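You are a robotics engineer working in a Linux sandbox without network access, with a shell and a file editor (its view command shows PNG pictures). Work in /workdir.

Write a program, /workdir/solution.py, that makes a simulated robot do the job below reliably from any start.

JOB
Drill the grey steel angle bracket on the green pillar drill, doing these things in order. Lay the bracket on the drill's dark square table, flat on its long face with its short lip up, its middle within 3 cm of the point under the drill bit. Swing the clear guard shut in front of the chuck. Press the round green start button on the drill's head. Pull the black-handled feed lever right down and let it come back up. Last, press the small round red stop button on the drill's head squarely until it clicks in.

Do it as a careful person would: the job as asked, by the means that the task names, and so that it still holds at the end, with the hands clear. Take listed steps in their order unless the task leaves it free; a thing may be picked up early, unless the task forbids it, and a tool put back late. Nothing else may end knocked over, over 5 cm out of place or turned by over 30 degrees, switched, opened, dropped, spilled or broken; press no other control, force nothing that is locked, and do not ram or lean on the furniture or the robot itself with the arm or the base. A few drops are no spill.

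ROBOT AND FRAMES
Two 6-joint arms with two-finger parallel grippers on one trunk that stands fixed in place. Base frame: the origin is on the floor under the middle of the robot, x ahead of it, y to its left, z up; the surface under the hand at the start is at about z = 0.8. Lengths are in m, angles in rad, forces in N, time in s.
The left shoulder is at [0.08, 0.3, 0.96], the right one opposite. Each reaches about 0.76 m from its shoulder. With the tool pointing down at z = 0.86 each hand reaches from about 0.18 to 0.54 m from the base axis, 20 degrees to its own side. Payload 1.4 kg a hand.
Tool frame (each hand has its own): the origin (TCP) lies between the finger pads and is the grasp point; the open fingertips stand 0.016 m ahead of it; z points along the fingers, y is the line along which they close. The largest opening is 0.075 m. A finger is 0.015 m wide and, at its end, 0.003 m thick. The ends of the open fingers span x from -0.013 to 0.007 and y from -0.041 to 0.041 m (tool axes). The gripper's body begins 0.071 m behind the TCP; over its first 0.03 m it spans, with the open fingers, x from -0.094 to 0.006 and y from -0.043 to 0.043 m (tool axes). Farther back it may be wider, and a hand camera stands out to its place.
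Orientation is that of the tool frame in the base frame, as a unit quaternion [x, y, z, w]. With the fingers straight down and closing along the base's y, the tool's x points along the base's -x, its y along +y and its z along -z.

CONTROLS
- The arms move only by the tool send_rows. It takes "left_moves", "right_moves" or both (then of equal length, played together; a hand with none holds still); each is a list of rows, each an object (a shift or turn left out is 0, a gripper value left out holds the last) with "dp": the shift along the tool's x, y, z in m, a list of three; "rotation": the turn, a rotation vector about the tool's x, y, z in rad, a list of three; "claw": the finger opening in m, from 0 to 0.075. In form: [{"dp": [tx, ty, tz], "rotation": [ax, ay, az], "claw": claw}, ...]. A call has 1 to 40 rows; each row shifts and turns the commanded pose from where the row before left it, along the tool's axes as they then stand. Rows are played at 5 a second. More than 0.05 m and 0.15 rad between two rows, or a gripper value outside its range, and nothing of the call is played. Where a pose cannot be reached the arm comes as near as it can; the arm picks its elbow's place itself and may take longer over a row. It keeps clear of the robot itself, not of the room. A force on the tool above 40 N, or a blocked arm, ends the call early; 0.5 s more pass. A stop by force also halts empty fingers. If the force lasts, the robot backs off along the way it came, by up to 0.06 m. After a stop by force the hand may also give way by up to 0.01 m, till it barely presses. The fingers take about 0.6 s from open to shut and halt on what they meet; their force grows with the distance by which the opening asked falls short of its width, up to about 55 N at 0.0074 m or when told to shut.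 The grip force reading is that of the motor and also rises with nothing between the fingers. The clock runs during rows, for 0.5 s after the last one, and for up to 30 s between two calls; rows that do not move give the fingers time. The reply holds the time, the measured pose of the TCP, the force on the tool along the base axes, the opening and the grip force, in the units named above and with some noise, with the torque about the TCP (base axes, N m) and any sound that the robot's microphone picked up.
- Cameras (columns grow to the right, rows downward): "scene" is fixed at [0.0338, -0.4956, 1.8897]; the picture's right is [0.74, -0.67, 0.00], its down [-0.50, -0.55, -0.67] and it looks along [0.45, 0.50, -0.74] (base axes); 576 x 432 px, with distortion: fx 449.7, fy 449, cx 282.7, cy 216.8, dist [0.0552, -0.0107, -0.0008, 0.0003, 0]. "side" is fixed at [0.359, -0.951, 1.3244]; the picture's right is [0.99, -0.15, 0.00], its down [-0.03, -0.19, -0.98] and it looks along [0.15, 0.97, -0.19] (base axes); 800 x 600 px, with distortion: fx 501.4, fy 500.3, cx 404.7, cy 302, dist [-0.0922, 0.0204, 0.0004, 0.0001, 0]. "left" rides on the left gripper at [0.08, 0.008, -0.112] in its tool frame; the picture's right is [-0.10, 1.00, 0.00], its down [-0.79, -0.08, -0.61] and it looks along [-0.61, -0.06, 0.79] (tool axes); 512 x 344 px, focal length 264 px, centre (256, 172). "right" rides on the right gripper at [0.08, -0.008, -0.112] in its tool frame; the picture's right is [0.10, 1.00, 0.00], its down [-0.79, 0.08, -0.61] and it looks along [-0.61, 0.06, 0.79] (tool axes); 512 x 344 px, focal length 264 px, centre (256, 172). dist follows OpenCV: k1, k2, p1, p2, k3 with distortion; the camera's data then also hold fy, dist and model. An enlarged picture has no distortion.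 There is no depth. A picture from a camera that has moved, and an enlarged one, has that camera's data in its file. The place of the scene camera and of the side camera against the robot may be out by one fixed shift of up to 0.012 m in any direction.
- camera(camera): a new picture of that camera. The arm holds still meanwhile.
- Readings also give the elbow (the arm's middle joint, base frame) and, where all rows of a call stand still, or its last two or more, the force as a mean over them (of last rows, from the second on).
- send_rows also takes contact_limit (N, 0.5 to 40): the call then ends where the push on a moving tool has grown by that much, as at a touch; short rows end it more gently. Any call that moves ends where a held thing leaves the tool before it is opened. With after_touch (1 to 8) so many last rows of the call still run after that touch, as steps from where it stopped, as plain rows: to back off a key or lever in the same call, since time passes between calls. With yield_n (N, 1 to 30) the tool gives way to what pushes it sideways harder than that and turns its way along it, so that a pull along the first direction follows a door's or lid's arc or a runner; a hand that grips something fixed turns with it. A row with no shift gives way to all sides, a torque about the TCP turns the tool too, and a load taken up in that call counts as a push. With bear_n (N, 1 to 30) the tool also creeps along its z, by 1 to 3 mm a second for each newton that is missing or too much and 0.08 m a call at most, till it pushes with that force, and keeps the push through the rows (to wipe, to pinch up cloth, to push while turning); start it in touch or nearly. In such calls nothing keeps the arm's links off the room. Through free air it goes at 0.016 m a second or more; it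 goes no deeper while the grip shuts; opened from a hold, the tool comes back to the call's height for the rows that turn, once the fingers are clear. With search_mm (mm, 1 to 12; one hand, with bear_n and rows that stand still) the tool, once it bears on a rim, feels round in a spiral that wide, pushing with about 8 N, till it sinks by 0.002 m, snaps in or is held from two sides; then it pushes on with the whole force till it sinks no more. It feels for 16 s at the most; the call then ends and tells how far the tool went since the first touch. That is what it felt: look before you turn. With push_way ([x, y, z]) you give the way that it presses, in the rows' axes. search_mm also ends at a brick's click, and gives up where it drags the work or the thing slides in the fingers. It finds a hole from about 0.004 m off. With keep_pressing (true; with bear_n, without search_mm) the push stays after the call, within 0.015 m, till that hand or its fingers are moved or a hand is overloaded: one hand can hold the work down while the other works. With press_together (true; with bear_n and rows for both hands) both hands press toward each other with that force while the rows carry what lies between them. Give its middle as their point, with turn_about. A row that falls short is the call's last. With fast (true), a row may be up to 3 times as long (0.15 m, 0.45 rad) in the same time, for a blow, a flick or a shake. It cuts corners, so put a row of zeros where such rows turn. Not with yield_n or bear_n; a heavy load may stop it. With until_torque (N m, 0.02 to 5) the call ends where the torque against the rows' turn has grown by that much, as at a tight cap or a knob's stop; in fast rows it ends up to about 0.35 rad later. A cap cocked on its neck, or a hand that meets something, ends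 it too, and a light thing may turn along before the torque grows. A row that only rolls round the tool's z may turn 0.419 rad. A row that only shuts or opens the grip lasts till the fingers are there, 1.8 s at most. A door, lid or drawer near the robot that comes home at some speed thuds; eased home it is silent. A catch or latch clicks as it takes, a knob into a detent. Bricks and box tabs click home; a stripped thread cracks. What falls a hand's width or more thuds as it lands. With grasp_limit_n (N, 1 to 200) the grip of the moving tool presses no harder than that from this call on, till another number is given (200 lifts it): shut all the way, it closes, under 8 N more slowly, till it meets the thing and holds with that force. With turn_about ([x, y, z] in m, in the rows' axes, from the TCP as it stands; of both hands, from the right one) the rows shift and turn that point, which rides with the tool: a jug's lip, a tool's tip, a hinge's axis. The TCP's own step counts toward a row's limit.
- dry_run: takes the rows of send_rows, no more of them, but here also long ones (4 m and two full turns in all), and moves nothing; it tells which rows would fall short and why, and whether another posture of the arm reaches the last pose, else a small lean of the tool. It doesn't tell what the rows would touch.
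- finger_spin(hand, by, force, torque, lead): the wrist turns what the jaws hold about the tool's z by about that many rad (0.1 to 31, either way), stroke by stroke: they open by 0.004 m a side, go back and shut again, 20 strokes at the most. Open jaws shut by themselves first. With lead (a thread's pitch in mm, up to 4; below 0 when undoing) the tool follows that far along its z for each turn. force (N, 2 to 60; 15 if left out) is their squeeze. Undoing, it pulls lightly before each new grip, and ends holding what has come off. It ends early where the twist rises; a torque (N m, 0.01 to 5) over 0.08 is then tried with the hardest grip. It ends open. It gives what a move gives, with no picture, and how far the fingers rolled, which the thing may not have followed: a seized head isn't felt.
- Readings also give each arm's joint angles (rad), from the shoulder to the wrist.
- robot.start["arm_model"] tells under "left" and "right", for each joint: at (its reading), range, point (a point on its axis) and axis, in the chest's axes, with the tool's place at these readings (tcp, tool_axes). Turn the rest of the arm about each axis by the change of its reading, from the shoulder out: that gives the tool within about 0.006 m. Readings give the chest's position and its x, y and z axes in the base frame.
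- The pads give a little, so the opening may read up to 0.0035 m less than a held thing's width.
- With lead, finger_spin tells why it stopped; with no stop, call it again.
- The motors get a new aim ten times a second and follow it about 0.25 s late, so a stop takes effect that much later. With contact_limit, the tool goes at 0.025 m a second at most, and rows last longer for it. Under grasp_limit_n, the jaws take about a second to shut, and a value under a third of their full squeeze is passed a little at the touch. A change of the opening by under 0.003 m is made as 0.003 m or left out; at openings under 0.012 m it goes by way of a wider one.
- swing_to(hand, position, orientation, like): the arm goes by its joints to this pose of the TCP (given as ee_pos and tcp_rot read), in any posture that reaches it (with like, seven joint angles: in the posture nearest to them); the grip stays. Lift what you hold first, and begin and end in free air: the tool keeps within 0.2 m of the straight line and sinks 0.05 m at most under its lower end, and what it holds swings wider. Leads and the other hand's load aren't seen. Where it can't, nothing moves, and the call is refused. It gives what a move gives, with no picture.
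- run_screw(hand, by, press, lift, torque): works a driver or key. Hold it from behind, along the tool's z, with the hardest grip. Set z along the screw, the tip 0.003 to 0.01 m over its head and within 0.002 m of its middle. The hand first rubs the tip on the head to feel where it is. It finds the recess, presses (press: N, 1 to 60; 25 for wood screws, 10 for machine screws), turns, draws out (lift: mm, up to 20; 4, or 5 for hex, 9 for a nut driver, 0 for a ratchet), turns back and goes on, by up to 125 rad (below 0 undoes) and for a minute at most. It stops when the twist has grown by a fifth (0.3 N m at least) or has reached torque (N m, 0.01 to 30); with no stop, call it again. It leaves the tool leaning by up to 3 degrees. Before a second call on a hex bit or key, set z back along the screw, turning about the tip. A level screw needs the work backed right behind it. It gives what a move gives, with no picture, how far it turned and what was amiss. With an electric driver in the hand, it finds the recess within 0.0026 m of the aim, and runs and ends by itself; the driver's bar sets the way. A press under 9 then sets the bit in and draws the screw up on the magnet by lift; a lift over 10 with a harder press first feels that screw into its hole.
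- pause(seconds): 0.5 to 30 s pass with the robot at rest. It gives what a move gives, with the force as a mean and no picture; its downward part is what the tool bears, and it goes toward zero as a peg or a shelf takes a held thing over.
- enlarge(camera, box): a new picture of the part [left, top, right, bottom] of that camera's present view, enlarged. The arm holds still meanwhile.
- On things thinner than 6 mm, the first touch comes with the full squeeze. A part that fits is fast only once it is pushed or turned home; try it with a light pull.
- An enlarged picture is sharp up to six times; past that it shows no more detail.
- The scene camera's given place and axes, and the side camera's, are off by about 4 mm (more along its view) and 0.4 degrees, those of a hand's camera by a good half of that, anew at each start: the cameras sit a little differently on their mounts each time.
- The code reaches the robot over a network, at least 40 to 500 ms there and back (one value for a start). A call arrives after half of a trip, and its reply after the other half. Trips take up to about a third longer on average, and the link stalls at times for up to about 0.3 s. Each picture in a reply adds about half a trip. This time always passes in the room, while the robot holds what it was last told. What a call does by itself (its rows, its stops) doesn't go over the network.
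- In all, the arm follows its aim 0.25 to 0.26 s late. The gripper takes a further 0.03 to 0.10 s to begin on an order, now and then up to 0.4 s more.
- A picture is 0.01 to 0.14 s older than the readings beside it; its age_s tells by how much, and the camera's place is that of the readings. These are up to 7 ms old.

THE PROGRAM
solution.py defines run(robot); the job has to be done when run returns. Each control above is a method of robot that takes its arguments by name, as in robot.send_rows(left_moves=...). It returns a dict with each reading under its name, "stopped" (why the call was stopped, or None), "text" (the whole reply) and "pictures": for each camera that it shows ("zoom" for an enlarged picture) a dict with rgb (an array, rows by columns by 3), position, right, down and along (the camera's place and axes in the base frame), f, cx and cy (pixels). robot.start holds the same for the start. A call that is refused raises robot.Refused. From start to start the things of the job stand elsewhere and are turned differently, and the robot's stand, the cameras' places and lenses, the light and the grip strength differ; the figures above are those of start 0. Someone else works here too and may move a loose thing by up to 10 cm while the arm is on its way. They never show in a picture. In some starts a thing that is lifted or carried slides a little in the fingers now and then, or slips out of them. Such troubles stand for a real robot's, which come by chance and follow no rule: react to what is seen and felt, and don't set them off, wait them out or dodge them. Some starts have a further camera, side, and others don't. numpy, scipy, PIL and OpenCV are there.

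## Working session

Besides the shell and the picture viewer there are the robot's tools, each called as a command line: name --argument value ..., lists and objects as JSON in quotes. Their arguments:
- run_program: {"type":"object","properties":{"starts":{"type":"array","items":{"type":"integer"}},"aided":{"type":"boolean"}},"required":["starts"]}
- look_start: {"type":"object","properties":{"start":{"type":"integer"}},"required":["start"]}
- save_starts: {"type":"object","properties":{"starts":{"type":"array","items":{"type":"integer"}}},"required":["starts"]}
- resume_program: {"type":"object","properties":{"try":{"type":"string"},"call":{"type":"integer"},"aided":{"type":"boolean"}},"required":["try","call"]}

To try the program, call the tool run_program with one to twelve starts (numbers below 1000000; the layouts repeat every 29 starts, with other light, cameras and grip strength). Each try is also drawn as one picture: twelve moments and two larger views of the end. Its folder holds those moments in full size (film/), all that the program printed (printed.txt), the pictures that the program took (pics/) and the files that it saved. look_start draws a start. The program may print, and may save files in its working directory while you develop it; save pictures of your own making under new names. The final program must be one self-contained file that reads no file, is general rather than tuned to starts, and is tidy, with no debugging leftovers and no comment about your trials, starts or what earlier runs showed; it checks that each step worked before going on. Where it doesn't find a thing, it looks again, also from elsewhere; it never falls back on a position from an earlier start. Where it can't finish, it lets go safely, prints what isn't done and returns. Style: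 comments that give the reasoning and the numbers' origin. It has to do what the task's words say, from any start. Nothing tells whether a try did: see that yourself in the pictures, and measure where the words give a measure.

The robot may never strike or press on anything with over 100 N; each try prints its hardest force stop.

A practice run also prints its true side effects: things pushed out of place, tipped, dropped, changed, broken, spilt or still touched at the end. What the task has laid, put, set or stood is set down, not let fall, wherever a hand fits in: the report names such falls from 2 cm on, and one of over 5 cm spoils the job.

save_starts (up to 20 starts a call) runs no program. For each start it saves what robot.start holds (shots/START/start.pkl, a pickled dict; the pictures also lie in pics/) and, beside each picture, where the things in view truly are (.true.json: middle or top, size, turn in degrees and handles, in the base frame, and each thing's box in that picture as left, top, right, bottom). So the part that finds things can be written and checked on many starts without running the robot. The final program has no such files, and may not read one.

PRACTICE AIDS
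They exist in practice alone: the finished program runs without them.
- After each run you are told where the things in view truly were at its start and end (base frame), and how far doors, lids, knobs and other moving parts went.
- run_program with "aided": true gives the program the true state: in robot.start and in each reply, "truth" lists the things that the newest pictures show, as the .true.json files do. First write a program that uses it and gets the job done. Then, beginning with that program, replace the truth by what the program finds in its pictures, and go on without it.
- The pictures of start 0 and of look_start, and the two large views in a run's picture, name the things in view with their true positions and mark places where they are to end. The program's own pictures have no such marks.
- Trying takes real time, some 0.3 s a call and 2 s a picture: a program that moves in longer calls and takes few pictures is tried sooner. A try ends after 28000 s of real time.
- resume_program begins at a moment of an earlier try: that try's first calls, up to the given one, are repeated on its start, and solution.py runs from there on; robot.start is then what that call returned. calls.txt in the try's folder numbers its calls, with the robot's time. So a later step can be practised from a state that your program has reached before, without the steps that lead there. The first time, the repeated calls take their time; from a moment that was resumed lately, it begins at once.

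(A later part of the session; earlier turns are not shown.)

```bash
cd /workdir && sed -n 1,400p parts/g_job.py
```

```text
# ---------------------------------------------------------------- the job

JAWS = .036             # opening round the 8 mm lip: 14 mm of play a side
TIP = np.array([.004, 0, .016])     # the foremost spot of the shut fingers, in the tool's frame

# The fence stands 30 mm behind the bit and the bracket is 25 mm from middle to side,
# so aiming 8 mm short of the bit leaves 13 mm to the fence and 22 mm to the task's limit.
GOALS = [flat(-.008, 0, 0, yaw) for yaw in (0, 180)]
# The hand's camera forbids fingers flatter than 50 degrees on the bench, and the drill's head
# forbids steeper ones under the bit. So the bracket is mostly set down at the table's front
# and taken anew, and where no arm reaches both it and the table, on the bench before that.
TABLE_STOPS = [flat(x, y, 0, yaw + half) for half in (0, 180) for yaw in (0, 20, -20, 40)
               for y in (0, -.035) for x in (-.058, -.068)]
BENCH_STOPS = [flat(x, y, BENCH_Z, yaw) for x, y in ((-.10, -.27), (-.17, -.23), (-.19, -.14), (-.19, 0))
               for yaw in (0, 30, -30, 180)]


def surface_at(x, y):
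    """The levels at which a bracket could lie with its middle there."""
    levels = [high[2] for low, high, _ in (TABLE, FOOT) if low[0] < x < high[0] and low[1] < y < high[1]]
    return levels or [BENCH_Z]


def could_lie(pose):
    """On the drill itself the bracket is not sought behind the fence, among the column's grey parts."""
    return pose[2, 3] < BENCH_Z + .02 or pose[0, 3] < .03


def grasp(bracket, end, pitch):
    """The tool's pose on the lip, from one end or the other, with its tips 2 mm above the flange."""
    axes = aim(end, pitch)
    return bracket @ frame((0, LIP_Y, .010 - (axes @ (.007, 0, .017))[2]), axes)


def hover(pose):
    """Where the hand stands before and after it works at a pose: off the lip's end and a bit higher."""
    return shifted(backed(pose, .055), .015 * Z)


def touching(point, axes):
    return frame(point - axes @ TIP, axes)


def pushed(start, spot, way):
    """The bracket's poses, 1 cm of the fingertip's way apart, as it is pushed at a spot (in its own axes)."""
    blocks = np.array([FOOT[:2], *CLAMPS])[:, :, :2]
    rim = [(x, y, 0) for x in (-.025, -.012, 0, .012, .025) for y in np.linspace(-.045, .045, 7)]

    def gap(pose):
        return box_distances(apply(pose, rim)[:, :2], blocks).min()

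    # Behind a far face the finger bears on the edge with about the bracket's own weight,
    # which draws the middle of the friction halfway to it.
    middle = (BRACKET_BALANCE + spot) / 2 if start[0, :3] @ way < -.5 else BRACKET_BALANCE
    lever = (spot - middle) * (1, 1, 0)
    spin = np.cross(lever, way) / FRICTION_RADIUS ** 2
    twist = np.r_[spin, way] * .005 / length(way + np.cross(spin, lever))
    step = frame(middle) @ nudge(twist) @ frame(-middle)
    poses, least = [start], min(gap(start), 0) - 1e-4
    while len(poses) <= 14:
        pose = poses[-1] @ step
        if gap(pose) < least:
            # Against the drill's foot it is shoved aside, unless it runs into it head on.
            out = max((X, -X, Y, -Y), key=lambda out: gap(shifted(pose, .005 * out)))
            pose = shifted(pose, (least - gap(pose)) * out)
            if out @ pose[:3, :3] @ way < -.5:
                break
        # Never toward the bench's edge, nor away from the robot where its reach is nearly at an end.
        if not min(BENCH_FRONT + .05, start[0, 3] - 1e-4) < pose[0, 3] < max(.03, start[0, 3] + 1e-4):
            break
        poses.append(pose)
    return poses[::2]


def astray(pose):
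    """How far a bracket on the bench is from the good places, counting a wrong turn as up to 5 cm."""
    return min(length((pose - stop)[:2, 3]) for stop in BENCH_STOPS) + .05 * abs(np.sin(np.radians(yaw_of(pose) - 15)))


def looks_like_steel(view, pose, share=.8):
    """Whether a bracket's flange at this pose in the camera's axes is grey, and brighter than the ground round it.

    In log red the steel stands out from the bench by 0.9 and from the drill's table by 0.5.
    """
    flange, ground = (view.colours(spots[view.shows(spots)]) for spots in (apply(pose, FLANGE_SPOTS), apply(pose, GROUND_SPOTS)))
    return (len(flange) > 6 and len(ground) > 1 and is_grey(flange).mean() > share
            and np.median(flange[:, 0]) - np.median(ground[:, 0]) > .25)


class Job:
    def __init__(self, robot):
        self.robot = robot
        self.belief = Belief(robot.start)
        self.arms = {hand: Arm(self, hand) for hand in HANDS}
        self.fixed_cameras = [camera for camera in ("scene", "side") if camera in robot.start["pictures"]]
        self.guard = 90             # degrees open, until it has been seen
        self.bracket_known = False
        self.gauged = set()         # hands whose camera has seen the drill
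        self.missed_at = None       # where the bracket was last looked for in vain
        self.known_holds = {}
        self.pressed = False        # whether the button pressed last was the green one
        self.started = False        # whether the green one was pressed at all

    def obstacles(self, but=None):
        """Boxes round everything near the drill but the thing that is to be touched."""
        things = {"guard": guard_boxes(self.guard), "lever": LEVER_BOXES, "buttons": BUTTON_BOXES}
        if self.bracket_known and not self.belief.holder:
            things["bracket"] = [box_round(apply(self.belief.bracket(), BRACKET_CORNERS), 0)]
        return np.array(FIXTURES + [box for name in things if name != but for box in things[name]])

    def use(self, hand):
        for other in HANDS:
            if other != hand:
                self.arms[other].rest()
        return self.arms[hand]

    # -- looking

    def attempt(self, view, shape, where, least, prepare=None, loose=False):
        """Fit a shape on a copy of the belief; give the share of edges found and the copy, if that is enough."""
        trial = copy.deepcopy(self.belief)
        if prepare:
            prepare(trial)
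        share = trial.fit(view, shape, where, loose)
        return (share, trial) if share >= least else (0, None)

    def adopt(self, *attempts):
        share, trial = max(attempts, key=lambda item: item[0], default=(0, None))
        self.belief = trial or self.belief
        return trial is not None

    def hand_view(self, hand):
        view = View(hand, self.robot.camera(camera=hand)["pictures"][hand])
        self.belief.note(hand, view.pose @ inverse(self.belief.mounts[hand]))
        for body in gripper_bodies(self.arms[hand].width):
            view.block(apply(inverse(self.belief.eye(view)) @ self.belief.tool(hand), body))
        return view

    def fixed_view(self, camera, point, radius):
        """An enlarged picture round a point, or None where the camera doesn't cover it."""
        whole = View(camera, self.robot.start["pictures"][camera])
        point = apply(inverse(self.belief.eye(whole)), point)
        half = radius * whole.focal / point[2] * np.array([4 / 3, 1])
        size = np.array(whole.free.shape[::-1])
        if not whole.shows(point) or (2 * half >= size).any():
            return None
        corner = np.clip(whole.pixels(point) - half, 0, size - 2 * half)
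        box = np.r_[corner, corner + 2 * half].astype(int).tolist()
        return View(camera, self.robot.enlarge(camera=camera, box=box)["pictures"]["zoom"])

    def gauge(self, view):
        """Correct the camera's pose by the drill. Chance finds a third of its edges, a true fit over half."""
        return self.adopt(self.attempt(view, DRILL, lambda belief: np.eye(4), .5))

    def viewpoint(self, arm, point, distances, pitches, wanted=.03):
        """The first of the easiest poses from which a point shows just ahead of the fingertips, and its ease."""
        balls, boxes = gripper_balls(arm.width), self.obstacles()
        best = 0, None
        for distance, pitch, swing in itertools.product(distances, pitches, (.5, 0, 1)):
            axes = aim(swing * arm.heading(point), pitch)
            # The fingers leave free what lies within 30 degrees of the tool's axis, seen from the camera.
            eye = point - distance * axes @ about(Y, -20) @ Z
            pose = frame(eye - axes @ self.belief.mounts[arm.hand][:3, 3], axes)
            if not DRILL.hides(point[None], eye)[0]:
                best = max(best, (arm.ease([pose], balls, boxes, wanted), pose), key=lambda item: item[0])
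            if best[0] == 1:
                break
        return best

    def look(self, hand, point, distances, pitches, wanted=.03):
        """Bring a hand's camera to bear on a point. Give the picture, or None where the arm can't."""
        ease, pose = self.viewpoint(self.arms[hand], np.array(point), distances, pitches, wanted)
        if pose is None:
            return None
        self.use(hand).travel(pose)
        view = self.hand_view(hand)
        if self.gauge(view):
            self.gauged.add(hand)
        return view

    def calibrate(self, hand):
        """Before an arm first works near anything, it looks at the drill's table from a safe way off."""
        for point in ((-.08, 0, .002), (-.10, .06, .002), (-.10, -.06, .002)):
            if hand not in self.gauged:
                self.look(hand, point, (.36, .42, .31), (35, 45, 25, 55), wanted=.07)
        if hand not in self.gauged:
            raise Trouble("the %s hand's camera does not make out the drill" % hand)

    def find_drill(self):
        start = self.robot.start
        for hand, arm in self.arms.items():
            view = View(hand, start["pictures"][hand])
            self.adopt(self.attempt(view, fingers(arm.width), lambda belief: belief.tool(hand), .7))
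        places = [flat(x, y, 0, yaw) for x in np.arange(-.2, .21, .1) for y in np.arange(-.4, .41, .1)
                  for yaw in range(-30, 31, 6)]

        def search(view):
            return self.adopt(*(self.attempt(view, DRILL, lambda belief: np.eye(4), .62, lambda b: b.put_drill(pose))
                                for pose in self.belief.scan(view, DRILL, places, .048, .008)[:5]))

        found = any(search(View(camera, start["pictures"][camera])) for camera in self.fixed_cameras)
        for arm in self.arms.values():
            # Straight up first: what stands on the bench round the hands is not known.
            arm.move(shifted(arm.pose, .12 * Z), step=.028)
            arm.rest()
        if not found and not any(search(View(camera, self.robot.camera(camera=camera)["pictures"][camera]))
                                 for camera in self.fixed_cameras):
            raise Trouble("the drill is not to be seen")

    def bracket_attempt(self, view, pose):
        def prepare(belief):
            belief.put_bracket(pose, .008)
            if view.camera in HANDS:
                # The bracket tells better than the drill's edges how far the hand is from it.
                belief.loosen(Belief.SHIFT[view.camera], [.002] * 3)

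        share, trial = self.attempt(view, BRACKET, Belief.bracket, .72, prepare, loose=True)
        if trial and could_lie(trial.bracket()) and looks_like_steel(view, inverse(trial.eye(view)) @ trial.bracket()):
            return share, trial
        return 0, None

    def spot_bracket(self, view):
        """Find the bracket in a picture: where it is thought to be, else wherever something grey shows."""
        def both_ways(pose):
            # Turned end for end it still fits up to 0.9 of its outline, so the two have to compete.
            return [self.bracket_attempt(view, pose @ flat(0, 0, 0, yaw)) for yaw in (0, 180)]

        if view is None:
            return False
        attempts = both_ways(self.lying()) if self.bracket_known else []
        best = max((share for share, _ in attempts), default=0)
        if best < .88:
            eye = self.belief.eye(view)
            spots = np.array([(x, y, z + .008) for x in np.arange(BENCH_FRONT, .25, .03)
                              for y in np.arange(-.47, .3, .03) for z in surface_at(x, y)])
            seen = apply(inverse(eye), spots)
            spots = spots[view.shows(seen) & is_grey(view.colours(seen)) & ~DRILL.hides(spots, eye[:3, 3])]
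            if best:
                # A middling fit may be that of a bracket a little way off.
                spots = spots[length(spots - self.lying()[:3, 3]) < .07]
            places = [flat(x, y, z - .008, yaw) for x, y, z in spots for yaw in range(0, 360, 12)]
            poses = self.belief.scan(view, BRACKET, list(filter(could_lie, places)), .016, .004)
            for pose in [pose for pose in poses[:200] if looks_like_steel(view, inverse(eye) @ pose, .6)][:5]:
                attempts += both_ways(pose)
        found = self.adopt(*attempts)
        self.bracket_known |= found
        return found

    def lying(self):
        """The bracket's pose, taken as flat on the nearest level."""
        pose = self.belief.bracket()
        level = min((BENCH_Z, FOOT[1][2], 0), key=lambda z: abs(z - pose[2, 3]))
        return flat(*pose[:2, 3], level, yaw_of(pose))

    def find_bracket(self):
        """Look where the bracket was last, then with the fixed cameras, then from over each part of the bench."""
        def by_hand(spot):
            point = np.add(spot, .01 * Z)
            for hand in sorted(HANDS, key=lambda hand: (hand not in self.gauged, abs(self.arms[hand].heading(point)) > 50)):
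                self.calibrate(hand)
                view = self.look(hand, point, (.36, .3, .44), (30, 20, 42, 52), wanted=.05)
                if view:
                    return self.spot_bracket(view)
            return False

        def by_fixed(camera):
            self.finish()
            view = self.fixed_view(camera, (0, -.15, -.06), .33)
            return view and self.gauge(view) and self.spot_bracket(view)

        spots = [(-.06, -.25, BENCH_Z), (-.19, -.25, BENCH_Z), (-.18, -.05, BENCH_Z), (-.05, 0, 0),
                 (.08, -.3, BENCH_Z), (-.15, -.38, BENCH_Z), (-.15, .2, BENCH_Z)]
        if not (self.bracket_known and by_hand(self.lying()[:3, 3])
                or any(by_fixed(camera) for camera in self.fixed_cameras) or any(by_hand(spot) for spot in spots)):
            self.bracket_known = False
            raise Trouble("the bracket is not to be seen lying flat")

    def look_closely(self, hand):
        """A last look from just over the bracket. False if the plan has to be made anew."""
        if hand not in self.gauged:
            # The arm's true reach is only known from now on; it may differ by 2 cm.
            self.calibrate(hand)
            return False
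        before = self.lying()
        view = self.look(hand, before[:3, 3] + .02 * Z, (.21, .25, .3), (45, 35, 52, 25, 60), wanted=.025)
        if not self.spot_bracket(view):
            raise Trouble("the bracket is gone")
        return self.moved(before) < .02

    def moved(self, before):
        return length(apply(before, BRACKET_CORNERS) - apply(self.lying(), BRACKET_CORNERS)).max()

    def check_place(self, hand):
        """With the fingers just off the bracket, make sure that no one has moved it meanwhile."""
        if self.adopt(self.attempt(self.hand_view(hand), BRACKET, Belief.bracket, .72)):
            return
        # If it was missed here before and then found here after all, it merely shows badly from this pose.
        if self.missed_at is None or self.moved(self.missed_at) > .012:
            self.missed_at = self.lying()
            raise Trouble("the bracket seems to have been moved")

    # -- the bracket

    def holds(self, bracket):
        """The ease of each way (hand, end, pitch) in which the lip of a bracket lying there can be held."""
        key = bracket.round(4).tobytes()
        if key not in self.known_holds:
            balls, boxes = gripper_balls(JAWS), self.obstacles(but="bracket")
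            ways = self.known_holds[key] = {}
            for way in itertools.product(HANDS, (0, 180), (46, 50, 38, 25, 10, 58, 66, 74, 82)):
                pose = grasp(bracket, *way[1:])
                ease = self.arms[way[0]].ease([pose, hover(pose), shifted(pose, .012 * Z)], balls, boxes)
                if ease > .25:
                    ways[way] = ease
        return self.known_holds[key]

    def best_carry(self, start, stops, legs):
        """The easiest (ease, way, target) that begins a passage to a goal by way of stops, in that many legs."""
        best = 0, None, None
        here = self.holds(start)
        for target in stops[legs - 1] if here else ():
            there = self.holds(target)
            ease, way = max(((min(here[way], there[way]), way) for way in here if way in there),
                            key=lambda item: item[0], default=(0, None))
            if ease > best[0] and legs > 1:
                ease = min(ease, max(self.best_carry(target, stops, fewer)[0] for fewer in range(1, legs)))
            if ease > best[0]:
                best = ease, way, target
            if best[0] == 1:
                break
        return best

    def plan_carry(self, start):
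        """The next carry toward the goal. Each further leg has to be paid for with more ease."""
        stops = [GOALS, TABLE_STOPS, BENCH_STOPS]
        best = 0, None, None
        for legs in (1, 2) if start[2, 3] > -.01 else (1, 2, 3):
            ease, way, target = self.best_carry(start, stops, legs)
            if ease > best[0]:
                best = ease, way, target
            if best[0] > .5:
                break
        return best

    def push_poses(self, spot, normal, slide, least):
        """A hand and its poses that push the bracket through a slide with over the least ease, or None.

        Pressing on top and dragging would only skid, so the tip goes down beside a face. Behind a
        far face, the slanting finger bears on its upper edge, which holds as well.
        """
        balls, boxes = gripper_balls(0), self.obstacles(but="bracket")
        balls[:, 2] = np.minimum(balls[:, 2], .007)     # the very tip is to touch the bench
        # The tip comes down 9 mm off the face, and its middle stays 4 mm off it.
        path = [apply(slide[0], spot - .009 * normal)] + [apply(pose, spot - .004 * normal) for pose in slide[1:]]
        lip = np.array([BRACKET.boxes[1][:2]])
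        for pitch, roll, (hand, arm) in itertools.product((44, 36, 50, 56, 61), (0, 45, -45, 90, -90), self.arms.items()):
            axes = aim(arm.heading(path[0]), pitch, roll)
            ends = [touching(point + .002 * Z, axes) for point in (path[0], path[-1], path[0] + .02 * Z)]
            if arm.ease(ends, balls, boxes, wanted=.004) > least:
                off_lip = box_distances(apply(inverse(slide[0]) @ ends[0], balls[:, :3]), lip) - balls[:, 3]
                if off_lip.min() > .003:
                    return hand, [touching(point + .002 * Z, axes) for point in path]
        return None

    def plan_push(self, start):
        """The first of a short series of pushes after which the bracket is easy to pick up (best-first search)."""
        def pushes_from(pose, done, least):
            for push in PUSH_SPOTS:
                slide = pushed(pose, *push)
                if len(slide) > 2 and self.push_poses(*push, slide[:3], least):
                    # One more push has to gain 2 cm to be worth while.
                    yield from ((astray(slide[count - 1]) + .02 * len(done), done, push, slide[:count])
                                for count in range(3, len(slide) + 1))

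        nearest = astray(start), None
        # With a nearly straight elbow the readings of a tip that bears on the bench are poor, so such pushes come last.
        for least in (1, .5, 0):
            waiting, seen = list(pushes_from(start, [], .99 * least)), set()
            while waiting and len(seen) < 40:
                waiting.sort(key=lambda item: -item[0])
                _, done, push, slide = waiting.pop()
                cell = (*np.round(slide[-1][:2, 3] / .012), round(yaw_of(slide[-1]) / 10))
                plan = cell not in seen and self.push_poses(*push, slide, .99 * least)
                if plan:
                    seen.add(cell)
                    series = done + [(slide, *plan)]
                    # A push falls short by a centimetre at times, so the bracket has to be easy to take there too.
                    if all(self.plan_carry(pose)[0] > .5 for pose in slide[-2:]):
                        return series[0]
                    nearest = min(nearest, (astray(slide[-1]), series[0]), key=lambda item: item[0])
                    waiting += pushes_from(slide[-1], series, .99 * least)
        if nearest[1] is None:
            raise Trouble("the bracket lies where no hand can take or push it")
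        return nearest[1]

    def push(self, slide, hand, poses):
        arm = self.use(hand)
        arm.travel(hover(shifted(poses[0], .02 * Z)))
        self.check_place(hand)
```

```bash
cd /workdir && sed -n 400,770p parts/g_job.py
```

```text
        self.check_place(hand)
        poses = [shifted(pose, (self.lying() - slide[0])[:3, 3]) for pose in poses]
        arm.grip(0)
        arm.creep(shifted(poses[0], .035 * Z), within=.004)
        arm.creep(shifted(poses[0], .014 * Z), within=.003)
        # 3.5 N keeps the tip down at the 8 mm face. Only where it leads the way must it stay
        # in the air, as it would dig into the bench like a chisel.
        force = np.zeros(3)
        if (poses[-1] - poses[0])[:2, 3] @ poses[0][:2, 2] < .2 * length((poses[-1] - poses[0])[:2, 3]):
            arm.trim, force = np.zeros(6), -3.5 * Z
        # The arm gives about 1 mm to 0.12 N, so what it falls short is made up by force; the bracket slides at 2 or 3 N.
        for pose in poses + poses[-1:]:
            arm.move(pose, step=.012, force=force)
            force = np.clip(force + 120 * (pose - arm.pose)[:3, 3] * (1, 1, 0), -5, 5)
        self.belief.put_bracket(slide[-1], .008)
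        # First a little way back, so as not to lift the bracket's edge.
        clear = shifted(frame(arm.pose[:3, 3], poses[-1][:3, :3]), .3 * (poses[-2] - poses[-1])[:3, 3])
        arm.move(clear, step=.015)
        arm.move(shifted(clear, .04 * Z), step=.015)
        arm.grip(.075)

    def check_grip(self, arm):
        """See how the bracket sits in the fingers now, and where the hand is under its weight."""
        view = self.hand_view(arm.hand)
        self.belief.loosen(Belief.BRACKET, [.06, .02, .06, .003, .001, .003])
        self.adopt(self.attempt(view, BRACKET, Belief.bracket, .65))
        view.block(apply(inverse(self.belief.eye(view)) @ self.belief.bracket(), BRACKET_CORNERS[BRACKET_CORNERS[:, 2] < .01]))
        view.maps.clear()
        self.gauge(view)

    def setting_pose(self, arm, target, planned):
        """The tool's pose that lays the bracket on a target, levelled as far as the arm can."""
        held = inverse(arm.pose) @ self.belief.bracket()
        balls, boxes = gripper_balls(JAWS), self.obstacles(but="bracket")
        for share in (1, .5, 0):
            axes = blend(planned, target @ inverse(held), share)[:3, :3]
            bracket = frame(axes=axes) @ held
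            lowest = apply(bracket, BRACKET_CORNERS)[:, 2].min()
            pose = frame(target[:3, 3] - (*bracket[:2, 3], lowest), axes)
            if arm.ease([pose], balls, boxes) > 0:
                break
        return pose

    def holding(self, arm):
        """The 8 mm lip reads 4.5 to 8 mm, as the pads give."""
        return .004 < arm.width < .012

    def carry(self, way, target):
        arm = self.use(way[0])
        arm.travel(hover(grasp(self.lying(), *way[1:])))
        self.check_place(arm.hand)
        start = self.lying()
        taking, planned = grasp(start, *way[1:]), grasp(target, *way[1:])
        arm.grip(JAWS)
        arm.creep(taking)
        arm.grip(0)
        if not self.holding(arm):
            raise Trouble("the fingers missed the lip")
        # The closing fingers centre the lip.
        self.belief.put_bracket(shifted(start, start[:3, 1] * ((arm.pose - taking)[:3, 3] @ start[:3, 1])), .003)
        self.belief.take_bracket(arm.hand)
        arm.creep(shifted(taking, .012 * Z), within=.005)
        if start[2, 3] < -.01:
            arm.move(hover(taking), step=.015)
            arm.travel(shifted(hover(planned), .01 * Z))
            self.check_grip(arm)
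        setting = self.setting_pose(arm, target, planned)
        arm.creep(shifted(setting, .012 * Z), within=.003)
        if not self.holding(arm):
            raise Trouble("the bracket slipped out")
        self.set_down(arm, setting)

    def set_down(self, arm, pose):
        """Lower the bracket and let the surface take its weight before the fingers open."""
        arm.creep(shifted(pose, .001 * Z), within=.003)
        arm.move(shifted(pose, -.003 * Z), share=.3)
        arm.trim = np.zeros(6)
        arm.move(frame(arm.pose[:3, 3], pose[:3, :3]), share=0)
        arm.grip(JAWS)
        self.belief.put_bracket(self.lying(), .005)
        arm.move(hover(arm.pose), step=.012)

    def recover(self):
        """After a mishap: lay down what is still held, open the fingers and draw the hands up."""
        for arm in self.arms.values():
            if arm.loaded and self.holding(arm):
                self.lay_aside(arm)
            elif not arm.resting:
                if arm.loaded:
                    x, y, z = self.belief.bracket()[:3, 3]
                    level = max([level for level in surface_at(x, y) if level < z + .01], default=BENCH_Z)
                    self.belief.put_bracket(flat(x, y, level, yaw_of(self.belief.bracket())), .01)
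                arm.grip(np.clip(arm.width + .01, JAWS, .075))
                arm.trim = np.zeros(6)
                arm.move(hover(arm.pose), step=.012)
            arm.confirm_command()

    def lay_aside(self, arm):
        """Set a held bracket down on the surface under it, or else on a free stretch of bench."""
        now = self.belief.bracket()
        x, y, z = now[:3, 3]
        below = [flat(x, y, level, yaw_of(now)) for level in surface_at(x, y) if -.01 < z - level < .07]
        target = (below or BENCH_STOPS)[0]
        pose = self.setting_pose(arm, target, shifted(arm.pose, (target - now)[:3, 3]))
        if not below:
            arm.travel(hover(pose))
        self.set_down(arm, pose)

    def lay_bracket(self):
        """Look, make one carry or push, and look again, until the bracket is seen under the bit."""
        fresh, mishaps = False, 0
        for _ in range(24):
            try:
                if not fresh:
                    self.find_bracket()
                self.known_holds = {}
                start = self.lying()
                # Seen to 3 mm or so, a bracket within 2 cm is safely within the task's 3 cm.
                if start[2, 3] == 0 and length(start[:2, 3]) < .02:
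                    if not fresh:
                        return
                    fresh = False
                    continue
                fresh = True
                ease, way, target = self.plan_carry(start)
                if way and (ease > .5 or start[2, 3] > BENCH_Z):
                    if self.look_closely(way[0]):
                        self.carry(way, target)
                else:
                    slide, hand, poses = self.plan_push(start)
                    if self.look_closely(hand):
                        self.push(slide, hand, poses)
                        self.find_bracket()
                        if self.moved(start) < .006:
                            raise Trouble("the push did not shift the bracket")
            except Trouble as trouble:
                fresh, mishaps = False, mishaps + 1
                if mishaps > 8:
                    raise
                print("Trying again:", trouble)
                self.recover()
        raise Trouble("the bracket could not be brought under the bit")

    # -- guard, buttons, lever

    def easiest(self, choices, poses_for, opening, but):
        """Of choices (hand, manner), the first that is easy, or else the easiest, for all the poses of a step."""
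        balls, boxes = gripper_balls(opening), self.obstacles(but)
        ease, hand, manner = max(((min(self.arms[hand].ease(poses_for(manner), balls, boxes), .6), hand, manner)
                                  for hand, manner in choices), key=lambda item: item[0])
        if ease <= 0:
            raise Trouble("no hand reaches the " + but)
        return hand, manner

    def see_guard(self, hand):
        """Measure the guard's angle by the yellow strip along its clear pane."""
        self.arms[hand].grip(.075)
        view = self.look(hand, (-.05, .05, .17), (.3, .35, .26), (70, 60, 80), wanted=.04)
        if view is None:
            raise Trouble("the guard cannot be looked at")
        to_camera = inverse(self.belief.eye(view))

        def yellow(opened, z):
            points = apply(to_camera, [on_guard(.07, along, z, opened) for along in np.linspace(.004, .102, 20)])
            return view.colours(points) @ (.5, .5, -1) * view.shows(points)

        # Yellow signs hang behind the drill, so only what is yellower than above and below it counts.
        angles = np.arange(0, 101, 2)
        scores = [np.clip(yellow(a, .21) - np.maximum(yellow(a, .198), yellow(a, .222)), 0, .6).mean() for a in angles]
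        if max(scores) > .15:
            self.guard = angles[np.argmax(scores)]
        return max(scores) > .15

    def shut_guard(self):
        def pushing(manner, opened, off=0):
            # Low on the pane, under its knob and 2 cm from its free edge. The hand turns with the pane:
            # fingers that pointed at the hinge would wedge it.
            swing, pitch = manner
            return touching(on_guard(.073 + off, .085, .122, opened), aim(-25 - swing * max(opened, 0) / 90, pitch))

        choices = [(hand, (swing, pitch)) for hand in HANDS[::-1] for swing in (35, 25) for pitch in (80, 86, 76)]
        hand, manner = self.easiest(choices, lambda m: [pushing(m, a) for a in (90, 45, 0, -6)], 0, "guard")
        self.calibrate(hand)
        arm = self.use(hand)
        self.see_guard(hand)
        arm.grip(0)
        arm.travel(pushing(manner, self.guard, .04))
        arm.creep(pushing(manner, self.guard, .01), within=.004)
        arm.heard = ""
        # The catch clicks as it takes; past the shut angle each step adds some 5 N.
        for opened in [*np.arange(self.guard, 12, -13), 8, 4, 1, -2, -5, -8]:
            if "click" in arm.heard:
                break
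            arm.move(pushing(manner, opened), step=.012)
            if arm.miss(pushing(manner, opened)) > .025:
                raise Trouble("the guard does not give way")
        self.guard = 0
        arm.move(backed(pushing(manner, 0, .03), .02))
        seen = self.see_guard(hand)
        if (self.guard > 10 and seen) or ("click" not in arm.heard and (self.guard > 2 or not seen)):
            raise Trouble("the guard has not latched")

    def patch(self, view, point):
        spots = apply(inverse(self.belief.eye(view)), point + [(0, y, z) for y in (-.003, 0, .003) for z in (-.003, 0, .003)])
        return np.median(view.colours(spots), axis=0) if view.shows(spots).mean() > .6 else None

    def see_panel(self, hand):
        """Look at the head. Give the green button's place, the red one's, and whether the lamp is lit."""
        self.calibrate(hand)
        self.arms[hand].grip(.075)
        for aside in (0, -.03, .03):
            view = self.look(hand, (-.079, aside, .31), (.24, .28, .32), (85, 75, 92), wanted=.04)
            colours = [self.patch(view, point) for point in (*BUTTONS, LAMP, LAMP + (.007, .022, 0))] if view else [None]
            if all(colour is not None for colour in colours):
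                greener = (colours[0] - colours[1]) @ (-1, 1, 0)
                if abs(greener) > .5:
                    return (*BUTTONS[::1 if greener > 0 else -1], (colours[2] - colours[3]).mean() > .5)
        raise Trouble("the drill's buttons are not to be made out")

    def switch(self, on):
        """Press the green or the red button, with shut fingers along its axis, unless the lamp shows it done."""
        def poses_for(axes):
            return [touching(button + depth * X, axes) for button in BUTTONS for depth in (-.04, .004)]

        choices = [(hand, aim(yaw, pitch, roll)) for yaw, pitch in ((0, 89), (5, 87), (-5, 87), (10, 85), (-10, 85))
                   for roll in (0, 90, -90) for hand in HANDS]
        hand, axes = self.easiest(choices, poses_for, 0, "buttons")
        green, red, lit = self.see_panel(hand)
        if lit == on and self.pressed == on:
            return
        arm, face = self.use(hand), touching(green if on else red, axes)
        arm.grip(0)
        arm.travel(shifted(face, -.035 * X))
        self.gauge(self.hand_view(hand))
        arm.creep(shifted(face, -.006 * X), within=.0012)
        arm.heard = ""
        self.pressed, self.started = on, self.started or on
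        # The button goes in by 4 mm. Aiming at a force rather than deeper keeps the tip from skidding.
        for force in (3, 6, 10, 14):
            arm.move(shifted(face, .004 * X), step=.004, force=force * X)
            if "click" in arm.heard:
                break
        arm.move(shifted(face, -.002 * X))
        arm.move(shifted(face, -.04 * X), step=.015)
        if self.see_panel(hand)[2] != on:
            raise Trouble("the lamp shows that the drill has not " + ("started" if on else "stopped"))

    def see_lever(self, hand):
        """Look at the lever. Give whether its black handle shows at rest, darker than what is beside it."""
        view = self.look(hand, on_lever(.12) + .02 * Y, (.32, .28, .36, .24), (90, 100, 80, 110), wanted=.04)
        if view is None:
            return False
        handle = np.array([on_lever(radius) for radius in np.linspace(.115, .18, 9)])
        on, beside = (apply(inverse(self.belief.eye(view)), handle - aside * Y) for aside in (0, .028))
        darker = (view.colours(beside) - view.colours(on)).mean(1)[view.shows(on) & view.shows(beside)]
        return len(darker) > 1 and np.median(darker) > .4

    def pull_lever(self):
        def holding(pitches, pulled):
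            # At a yaw of 10 degrees the pads lie flat on the outward leaning handle all the way.
            # The wrist goes along with the lever's turn as far as it can; for the rest the handle turns in the pads.
            # It is held near its end: farther in, the fingertips would catch on the belt cover.
            return frame(on_lever(.177, pulled), aim(10, np.interp(pulled, (0, LEVER_ON_WORK), pitches)))

        def lead(pulled, force, squeeze):
            """Aim at an angle with a pull along the arc. Give the angle reached, or None if the handle got away."""
            way = on_lever(1, pulled + 1) - on_lever(1, pulled)
            try:
                arm.tug(holding(pitches, pulled), force * way / length(way), squeeze)
            except Trouble as trouble:
                # A soft arm that merely sticks may count as blocked; it can go on from where it is.
                if "blocked" not in str(trouble):
                    return None
            x, _, z = arm.pose[:3, 3] - LEVER_HUB
            return LEVER_REST - np.degrees(np.arctan2(z, -x)) if in_hand() else None

        def in_hand():
            return .024 < arm.width < .035      # the handle reads about 30 mm

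        choices = [(hand, (top, bottom)) for hand in HANDS for bottom in (112, 104) for top in (92, 100, 108, 116)]
        hand, pitches = self.easiest(choices, lambda p: [holding(p, a) for a in range(0, 91, 30)], .055, "lever")
        self.calibrate(hand)
        arm = self.use(hand)
        arm.grip(.075)
        self.see_lever(hand)
        arm.travel(backed(holding(pitches, 0), .075))
        self.gauge(self.hand_view(hand))
        arm.grip(.055)
        arm.creep(holding(pitches, 0))
        arm.grip(0, limit=14)
        arm.trim = np.zeros(6)
        # Each step aims 5 degrees ahead, and what it falls short adds to the pull. The lever is right down
        # when it gives no more under a growing pull, near the angle at which the bit meets the flange.
        pulled, force, stalled = 0, 2, 0
        while stalled < 3 and in_hand() and force < 18 and pulled < LEVER_STOP:
            # The pads hold 0.75 of the squeeze. More squeeze than is needed keeps the handle from turning
            # in them, which stops mattering at the bottom.
            reached = lead(pulled + 5, force, 45 if pulled + 5 > LEVER_ON_WORK else max(14, 3 * force))
            if reached is None:
                break
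            force += .35 * (pulled + 5 - reached)
            stalled = stalled + 1 if reached > LEVER_ON_WORK - 3 and reached - pulled < 1.5 else 0
            pulled = reached
        # Let the spring lift the lever, with the hand going along so that it doesn't fly up. The fingers
        # open 12 degrees short of the top, where they are still well clear of the belt cover.
        for back in np.linspace(pulled, min(pulled, 12 + max(pulled - LEVER_ON_WORK, 0)), 10)[1:]:
            if in_hand():
                lead(back, back / 60, 26)
        arm.grip(.06)
        arm.move(backed(arm.pose, .08), step=.015)
        arm.confirm_command()
        arm.grip(.075)
        if stalled < 2 and pulled < LEVER_STOP:
            raise Trouble("the lever did not come right down")
        if not self.see_lever(hand):
            raise Trouble("the lever is not seen to be up again")

    def repeat(self, step):
        for left in (2, 1, 0):
            try:
                return step()
            except Trouble as trouble:
                if not left:
                    raise
                print("Trying again:", trouble)
                self.recover()

    def finish(self):
        for arm in self.arms.values():
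            arm.rest()

    def leave_safe(self):
        """When the job can't be finished: let go, stop the drill if it was started, and draw back."""
        steps = [("let go", self.recover)]
        steps += [("stop the drill", lambda: self.repeat(lambda: self.switch(False)))] if self.started else []
        for name, step in steps + [("take the hands away", self.finish)]:
            try:
                step()
            except (Trouble, self.robot.Refused) as trouble:
                print("Could not %s: %s" % (name, trouble))


def run(robot):
    job = Job(robot)
    steps = [("find the drill", job.find_drill),
             ("lay the bracket under the bit", job.lay_bracket),
             ("shut the guard", lambda: job.repeat(job.shut_guard)),
             ("make sure that the bracket is still under the bit", job.lay_bracket),
             ("start the drill", lambda: job.repeat(lambda: job.switch(True))),
             ("pull the feed lever", lambda: job.repeat(job.pull_lever)),
             ("stop the drill", lambda: job.repeat(lambda: job.switch(False))),
             ("take the hands away", lambda: job.repeat(job.finish))]
    for done, (_, step) in enumerate(steps):
        try:
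            step()
        except (Trouble, robot.Refused) as trouble:
            print("Giving up:", trouble)
            print("Not done:", "; ".join(name for name, _ in steps[done:]))
            job.leave_safe()
            return
    print("The bracket is drilled and the drill is stopped.")
```

run_program --starts '[179,181,174,175,176,177]'

```text
start 179: the program ran to its end; ended at 352 s after 178 calls; force stops 0; side effects: none; picture: runs/040_start179/film.png
truly, at the start (base frame, m): engine bracket middle [0.607, -0.167, 0.815], turned 90.0 degrees; drill table top [0.65, 0.05, 0.92], turned -90.0 degrees; chuck guard middle [0.633, 0.167, 1.076], turned to 90.0 degrees (shut 0.0, open 100.0); pillar drill start button middle [0.576, 0.078, 1.25], slid to -0.0 (shut 0.0, open 0.004); drill feed lever middle [0.591, -0.039, 1.305], turned to -0.0 degrees (shut 0.0, open 100.0); pillar drill stop button middle [0.576, 0.022, 1.25], slid to -0.0 (shut 0.0, open 0.004); hand tools drawer middle [0.603, -0.15, 0.659], slid to 0.0 (shut 0.0, open 0.359); drill chuck middle [0.65, 0.05, 1.069], turned to 0.0 degrees (shut 0.0, open 360.0); pressed parts bin middle [0.67, 0.62, 0.84], turned -90.0 degrees; drill quill middle [0.65, 0.05, 1.143], slid to -0.0 (shut 0.0, open 0.08)
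truly, at the end (base frame, m): engine bracket middle [0.642, 0.053, 0.935], turned 91.0 degrees; drill table top [0.65, 0.05, 0.92], turned -90.0 degrees; chuck guard middle [0.614, 0.064, 1.076], turned to -0.0 degrees (shut 0.0, open 100.0); pillar drill start button middle [0.576, 0.078, 1.25], slid to -0.0 (shut 0.0, open 0.004); drill feed lever middle [0.591, -0.039, 1.305], turned to -0.0 degrees (shut 0.0, open 100.0); pillar drill stop button middle [0.576, 0.022, 1.25], slid to -0.0 (shut 0.0, open 0.004); wire wheel start button middle [0.581, -0.56, 0.86], slid to -0.0 (shut 0.0, open 0.004); wire wheel stop button middle [0.581, -0.615, 0.86], slid to -0.0 (shut 0.0, open 0.004)
truly, parts that move: chuck guard turns from 0 (shut) to 100 (open) degrees: 90 at the start, -0 to 90 on the way, -0 at the end; pillar drill start button slides from 0 (shut) to 4 (open) mm: -0 at the start, -0 to 4 on the way, -0 at the end; drill feed lever turns from 0 (shut) to 100 (open) degrees: -0 at the start, -0 to 80.1 on the way, -0 at the end; pillar drill stop button slides from 0 (shut) to 4 (open) mm: -0 at the start, -0 to 4 on the way, -0 at the end; hand tools drawer slides from 0 (shut) to 359 (open) mm: 0 at the start, 0 to 0 on the way, 0 at the end; drill chuck turns from 0 (shut) to 360 (open) degrees: 0 at the start, 0 to 421531 on the way, 421531 at the end; drill quill slides from 0 (shut) to 80 (open) mm: -0 at the start, -0 to 64.1 on the way, -0 at the end; wire wheel start button slides from 0 (shut) to 4 (open) mm: -0 at the start, -0 to -0 on the way, -0 at the end
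The bracket is drilled and the drill is stopped.

start 181: the program ran to its end; ended at 286 s after 192 calls; force stops 0; side effects: none; picture: runs/040_start181/film.png
truly, at the start (base frame, m): engine bracket middle [0.499, -0.345, 0.815], turned 90.0 degrees; drill table top [0.65, -0.05, 0.92], turned -90.0 degrees; chuck guard middle [0.633, 0.067, 1.076], turned to 90.0 degrees (shut 0.0, open 100.0); pillar drill start button middle [0.576, -0.022, 1.25], slid to -0.0 (shut 0.0, open 0.004); drill feed lever middle [0.591, -0.139, 1.305], turned to -0.0 degrees (shut 0.0, open 100.0); pillar drill stop button middle [0.576, -0.078, 1.25], slid to -0.0 (shut 0.0, open 0.004); wire wheel start button middle [0.581, -0.66, 0.86], slid to -0.0 (shut 0.0, open 0.004); wire wheel stop button middle [0.581, -0.715, 0.86], slid to -0.0 (shut 0.0, open 0.004); pressed parts bin middle [0.67, 0.52, 0.84], turned -90.0 degrees
truly, at the end (base frame, m): engine bracket middle [0.644, -0.045, 0.935], turned 91.0 degrees; drill table top [0.65, -0.05, 0.92], turned -90.0 degrees; chuck guard middle [0.614, -0.036, 1.076], turned to -0.0 degrees (shut 0.0, open 100.0); pillar drill start button middle [0.576, -0.022, 1.25], slid to -0.0 (shut 0.0, open 0.004); drill feed lever middle [0.591, -0.139, 1.305], turned to -0.0 degrees (shut 0.0, open 100.0); pillar drill stop button middle [0.576, -0.078, 1.25], slid to -0.0 (shut 0.0, open 0.004); wire wheel start button middle [0.581, -0.66, 0.86], slid to -0.0 (shut 0.0, open 0.004)
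truly, parts that move: chuck guard turns from 0 (shut) to 100 (open) degrees: 90 at the start, -0 to 90 on the way, -0 at the end; pillar drill start button slides from 0 (shut) to 4 (open) mm: -0 at the start, -0 to 4 on the way, -0 at the end; drill feed lever turns from 0 (shut) to 100 (open) degrees: -0 at the start, -0 to 80.1 on the way, -0 at the end; pillar drill stop button slides from 0 (shut) to 4 (open) mm: -0 at the start, -0 to 4 on the way, -0 at the end; wire wheel start button slides from 0 (shut) to 4 (open) mm: -0 at the start, -0 to -0 on the way, -0 at the end; wire wheel stop button slides from 0 (shut) to 4 (open) mm: -0 at the start, -0 to -0 on the way, -0 at the end; drill chuck turns from 0 (shut) to 360 (open) degrees: 0 at the start, 0 to 285080 on the way, 285080 at the end; drill quill slides from 0 (shut) to 80 (open) mm: -0 at the start, -0 to 64.1 on the way, -0 at the end
Trying again: the right hand was stopped: stopped in row 5 (right hand): the held thing left the tool; the commanded pose is now the measured one
The bracket is drilled and the drill is stopped.

start 174: the program ran to its end; ended at 309 s after 189 calls; force stops 0; side effects: none; picture: runs/040_start174/film.png
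truly, at the start (base frame, m): engine bracket middle [0.699, -0.256, 0.815], turned 90.0 degrees; drill table top [0.65, 0.05, 0.92], turned -90.0 degrees; chuck guard middle [0.633, 0.167, 1.076], turned to 90.0 degrees (shut 0.0, open 100.0); pillar drill start button middle [0.576, 0.078, 1.25], slid to -0.0 (shut 0.0, open 0.004); drill feed lever middle [0.591, -0.039, 1.305], turned to -0.0 degrees (shut 0.0, open 100.0); pillar drill stop button middle [0.576, 0.022, 1.25], slid to -0.0 (shut 0.0, open 0.004); hand tools drawer middle [0.603, -0.15, 0.659], slid to 0.0 (shut 0.0, open 0.359); drill chuck middle [0.65, 0.05, 1.069], turned to 0.0 degrees (shut 0.0, open 360.0); pressed parts bin middle [0.67, 0.62, 0.84], turned -90.0 degrees; drill quill middle [0.65, 0.05, 1.143], slid to -0.0 (shut 0.0, open 0.08)
truly, at the end (base frame, m): engine bracket middle [0.643, 0.049, 0.935], turned 89.0 degrees; drill table top [0.65, 0.05, 0.92], turned -90.0 degrees; chuck guard middle [0.614, 0.064, 1.076], turned to -0.0 degrees (shut 0.0, open 100.0); pillar drill start button middle [0.576, 0.078, 1.25], slid to -0.0 (shut 0.0, open 0.004); drill feed lever middle [0.591, -0.039, 1.305], turned to -0.0 degrees (shut 0.0, open 100.0); pillar drill stop button middle [0.576, 0.022, 1.25], slid to -0.0 (shut 0.0, open 0.004); wire wheel start button middle [0.581, -0.56, 0.86], slid to -0.0 (shut 0.0, open 0.004); wire wheel stop button middle [0.581, -0.615, 0.86], slid to -0.0 (shut 0.0, open 0.004)
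truly, parts that move: chuck guard turns from 0 (shut) to 100 (open) degrees: 90 at the start, -0 to 90 on the way, -0 at the end; pillar drill start button slides from 0 (shut) to 4 (open) mm: -0 at the start, -0 to 4 on the way, -0 at the end; drill feed lever turns from 0 (shut) to 100 (open) degrees: -0 at the start, -0 to 80.1 on the way, -0 at the end; pillar drill stop button slides from 0 (shut) to 4 (open) mm: -0 at the start, -0 to 4 on the way, -0 at the end; hand tools drawer slides from 0 (shut) to 359 (open) mm: 0 at the start, 0 to 0 on the way, 0 at the end; drill chuck turns from 0 (shut) to 360 (open) degrees: 0 at the start, 0 to 330709 on the way, 330709 at the end; drill quill slides from 0 (shut) to 80 (open) mm: -0 at the start, -0 to 64 on the way, -0 at the end; wire wheel start button slides from 0 (shut) to 4 (open) mm: -0 at the start, -0 to -0 on the way, -0 at the end
The bracket is drilled and the drill is stopped.

start 175: the program ran to its end; ended at 381 s after 212 calls; force stops 0; side effects: none; picture: runs/040_start175/film.png
truly, at the start (base frame, m): engine bracket middle [0.671, -0.176, 0.815], turned 90.0 degrees; drill table top [0.7, 0.0, 0.92], turned -90.0 degrees; chuck guard middle [0.683, 0.117, 1.076], turned to 90.0 degrees (shut 0.0, open 100.0); pillar drill start button middle [0.626, 0.028, 1.25], slid to -0.0 (shut 0.0, open 0.004); drill feed lever middle [0.641, -0.089, 1.305], turned to -0.0 degrees (shut 0.0, open 100.0); pillar drill stop button middle [0.626, -0.028, 1.25], slid to -0.0 (shut 0.0, open 0.004); hand tools drawer middle [0.653, -0.2, 0.659], slid to 0.0 (shut 0.0, open 0.359); pressed parts bin middle [0.72, 0.57, 0.84], turned -90.0 degrees
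truly, at the end (base frame, m): engine bracket middle [0.691, 0.001, 0.935], turned 91.0 degrees; drill table top [0.7, 0.0, 0.92], turned -90.0 degrees; chuck guard middle [0.664, 0.014, 1.076], turned to -0.0 degrees (shut 0.0, open 100.0); pillar drill start button middle [0.626, 0.028, 1.25], slid to -0.0 (shut 0.0, open 0.004); drill feed lever middle [0.641, -0.089, 1.305], turned to -0.0 degrees (shut 0.0, open 100.0); pillar drill stop button middle [0.626, -0.028, 1.25], slid to -0.0 (shut 0.0, open 0.004)
truly, parts that move: chuck guard turns from 0 (shut) to 100 (open) degrees: 90 at the start, -0 to 90 on the way, -0 at the end; pillar drill start button slides from 0 (shut) to 4 (open) mm: -0 at the start, -0 to 4 on the way, -0 at the end; drill feed lever turns from 0 (shut) to 100 (open) degrees: -0 at the start, -0 to 80.1 on the way, -0 at the end; pillar drill stop button slides from 0 (shut) to 4 (open) mm: -0 at the start, -0 to 4 on the way, -0 at the end; hand tools drawer slides from 0 (shut) to 359 (open) mm: 0 at the start, 0 to 0 on the way, 0 at the end; drill chuck turns from 0 (shut) to 360 (open) degrees: 0 at the start, 0 to 314782 on the way, 314782 at the end; drill quill slides from 0 (shut) to 80 (open) mm: -0 at the start, -0 to 64.1 on the way, -0 at the end; wire wheel start button slides from 0 (shut) to 4 (open) mm: -0 at the start, -0 to -0 on the way, -0 at the end
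Trying again: the bracket seems to have been moved
The bracket is drilled and the drill is stopped.

start 176: the program ran to its end; ended at 242 s after 149 calls; force stops 0; side effects: none; picture: runs/040_start176/film.png
truly, at the start (base frame, m): engine bracket middle [0.532, -0.088, 0.815], turned 90.0 degrees; drill table top [0.7, 0.0, 0.92], turned -90.0 degrees; chuck guard middle [0.683, 0.117, 1.076], turned to 90.0 degrees (shut 0.0, open 100.0); pillar drill start button middle [0.626, 0.028, 1.25], slid to -0.0 (shut 0.0, open 0.004); drill feed lever middle [0.641, -0.089, 1.305], turned to -0.0 degrees (shut 0.0, open 100.0); pillar drill stop button middle [0.626, -0.028, 1.25], slid to -0.0 (shut 0.0, open 0.004); hand tools drawer middle [0.653, -0.2, 0.659], slid to 0.0 (shut 0.0, open 0.359); pressed parts bin middle [0.72, 0.57, 0.84], turned -90.0 degrees
truly, at the end (base frame, m): engine bracket middle [0.693, 0.003, 0.935], turned 90.0 degrees; drill table top [0.7, 0.0, 0.92], turned -90.0 degrees; chuck guard middle [0.664, 0.014, 1.076], turned to 0.0 degrees (shut 0.0, open 100.0); pillar drill start button middle [0.626, 0.028, 1.25], slid to -0.0 (shut 0.0, open 0.004); drill feed lever middle [0.641, -0.089, 1.305], turned to -0.0 degrees (shut 0.0, open 100.0); pillar drill stop button middle [0.626, -0.028, 1.25], slid to -0.0 (shut 0.0, open 0.004); wire wheel start button middle [0.631, -0.61, 0.86], slid to -0.0 (shut 0.0, open 0.004)
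truly, parts that move: chuck guard turns from 0 (shut) to 100 (open) degrees: 90 at the start, 0 to 90 on the way, 0 at the end; pillar drill start button slides from 0 (shut) to 4 (open) mm: -0 at the start, -0 to 4 on the way, -0 at the end; drill feed lever turns from 0 (shut) to 100 (open) degrees: -0 at the start, -0 to 80.1 on the way, -0 at the end; pillar drill stop button slides from 0 (shut) to 4 (open) mm: -0 at the start, -0 to 4 on the way, -0 at the end; hand tools drawer slides from 0 (shut) to 359 (open) mm: 0 at the start, 0 to 0 on the way, 0 at the end; drill chuck turns from 0 (shut) to 360 (open) degrees: 0 at the start, 0 to 325280 on the way, 325280 at the end; drill quill slides from 0 (shut) to 80 (open) mm: -0 at the start, -0 to 64.1 on the way, -0 at the end; wire wheel start button slides from 0 (shut) to 4 (open) mm: -0 at the start, -0 to -0 on the way, -0 at the end
The bracket is drilled and the drill is stopped.

start 177: the program ran to its end; ended at 324 s after 206 calls; force stops 0; side effects: none; picture: runs/040_start177/film.png
truly, at the start (base frame, m): engine bracket middle [0.754, -0.18, 0.815], turned 90.0 degrees; drill table top [0.65, 0.05, 0.92], turned -90.0 degrees; chuck guard middle [0.633, 0.167, 1.076], turned to 90.0 degrees (shut 0.0, open 100.0); pillar drill start button middle [0.576, 0.078, 1.25], slid to -0.0 (shut 0.0, open 0.004); drill feed lever middle [0.591, -0.039, 1.305], turned to -0.0 degrees (shut 0.0, open 100.0); pillar drill stop button middle [0.576, 0.022, 1.25], slid to -0.0 (shut 0.0, open 0.004); hand tools drawer middle [0.603, -0.15, 0.659], slid to 0.0 (shut 0.0, open 0.359); drill chuck middle [0.65, 0.05, 1.069], turned to 0.0 degrees (shut 0.0, open 360.0);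 pressed parts bin middle [0.67, 0.62, 0.84], turned -90.0 degrees; drill quill middle [0.65, 0.05, 1.143], slid to -0.0 (shut 0.0, open 0.08)
truly, at the end (base frame, m): engine bracket middle [0.643, 0.053, 0.935], turned 90.0 degrees; drill table top [0.65, 0.05, 0.92], turned -90.0 degrees; chuck guard middle [0.614, 0.064, 1.076], turned to -0.0 degrees (shut 0.0, open 100.0); pillar drill start button middle [0.576, 0.078, 1.25], slid to -0.0 (shut 0.0, open 0.004); drill feed lever middle [0.591, -0.039, 1.305], turned to -0.0 degrees (shut 0.0, open 100.0); pillar drill stop button middle [0.576, 0.022, 1.25], slid to -0.0 (shut 0.0, open 0.004); wire wheel start button middle [0.581, -0.56, 0.86], slid to -0.0 (shut 0.0, open 0.004); wire wheel stop button middle [0.581, -0.615, 0.86], slid to -0.0 (shut 0.0, open 0.004)
truly, parts that move: chuck guard turns from 0 (shut) to 100 (open) degrees: 90 at the start, -0 to 90 on the way, -0 at the end; pillar drill start button slides from 0 (shut) to 4 (open) mm: -0 at the start, -0 to 4 on the way, -0 at the end; drill feed lever turns from 0 (shut) to 100 (open) degrees: -0 at the start, -0 to 80.1 on the way, -0 at the end; pillar drill stop button slides from 0 (shut) to 4 (open) mm: -0 at the start, -0 to 4 on the way, -0 at the end; hand tools drawer slides from 0 (shut) to 359 (open) mm: 0 at the start, 0 to 0 on the way, 0 at the end; drill chuck turns from 0 (shut) to 360 (open) degrees: 0 at the start, 0 to 328746 on the way, 328746 at the end; drill quill slides from 0 (shut) to 80 (open) mm: -0 at the start, -0 to 64.1 on the way, -0 at the end; wire wheel start button slides from 0 (shut) to 4 (open) mm: -0 at the start, -0 to -0 on the way, -0 at the end
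The bracket is drilled and the drill is stopped.
```

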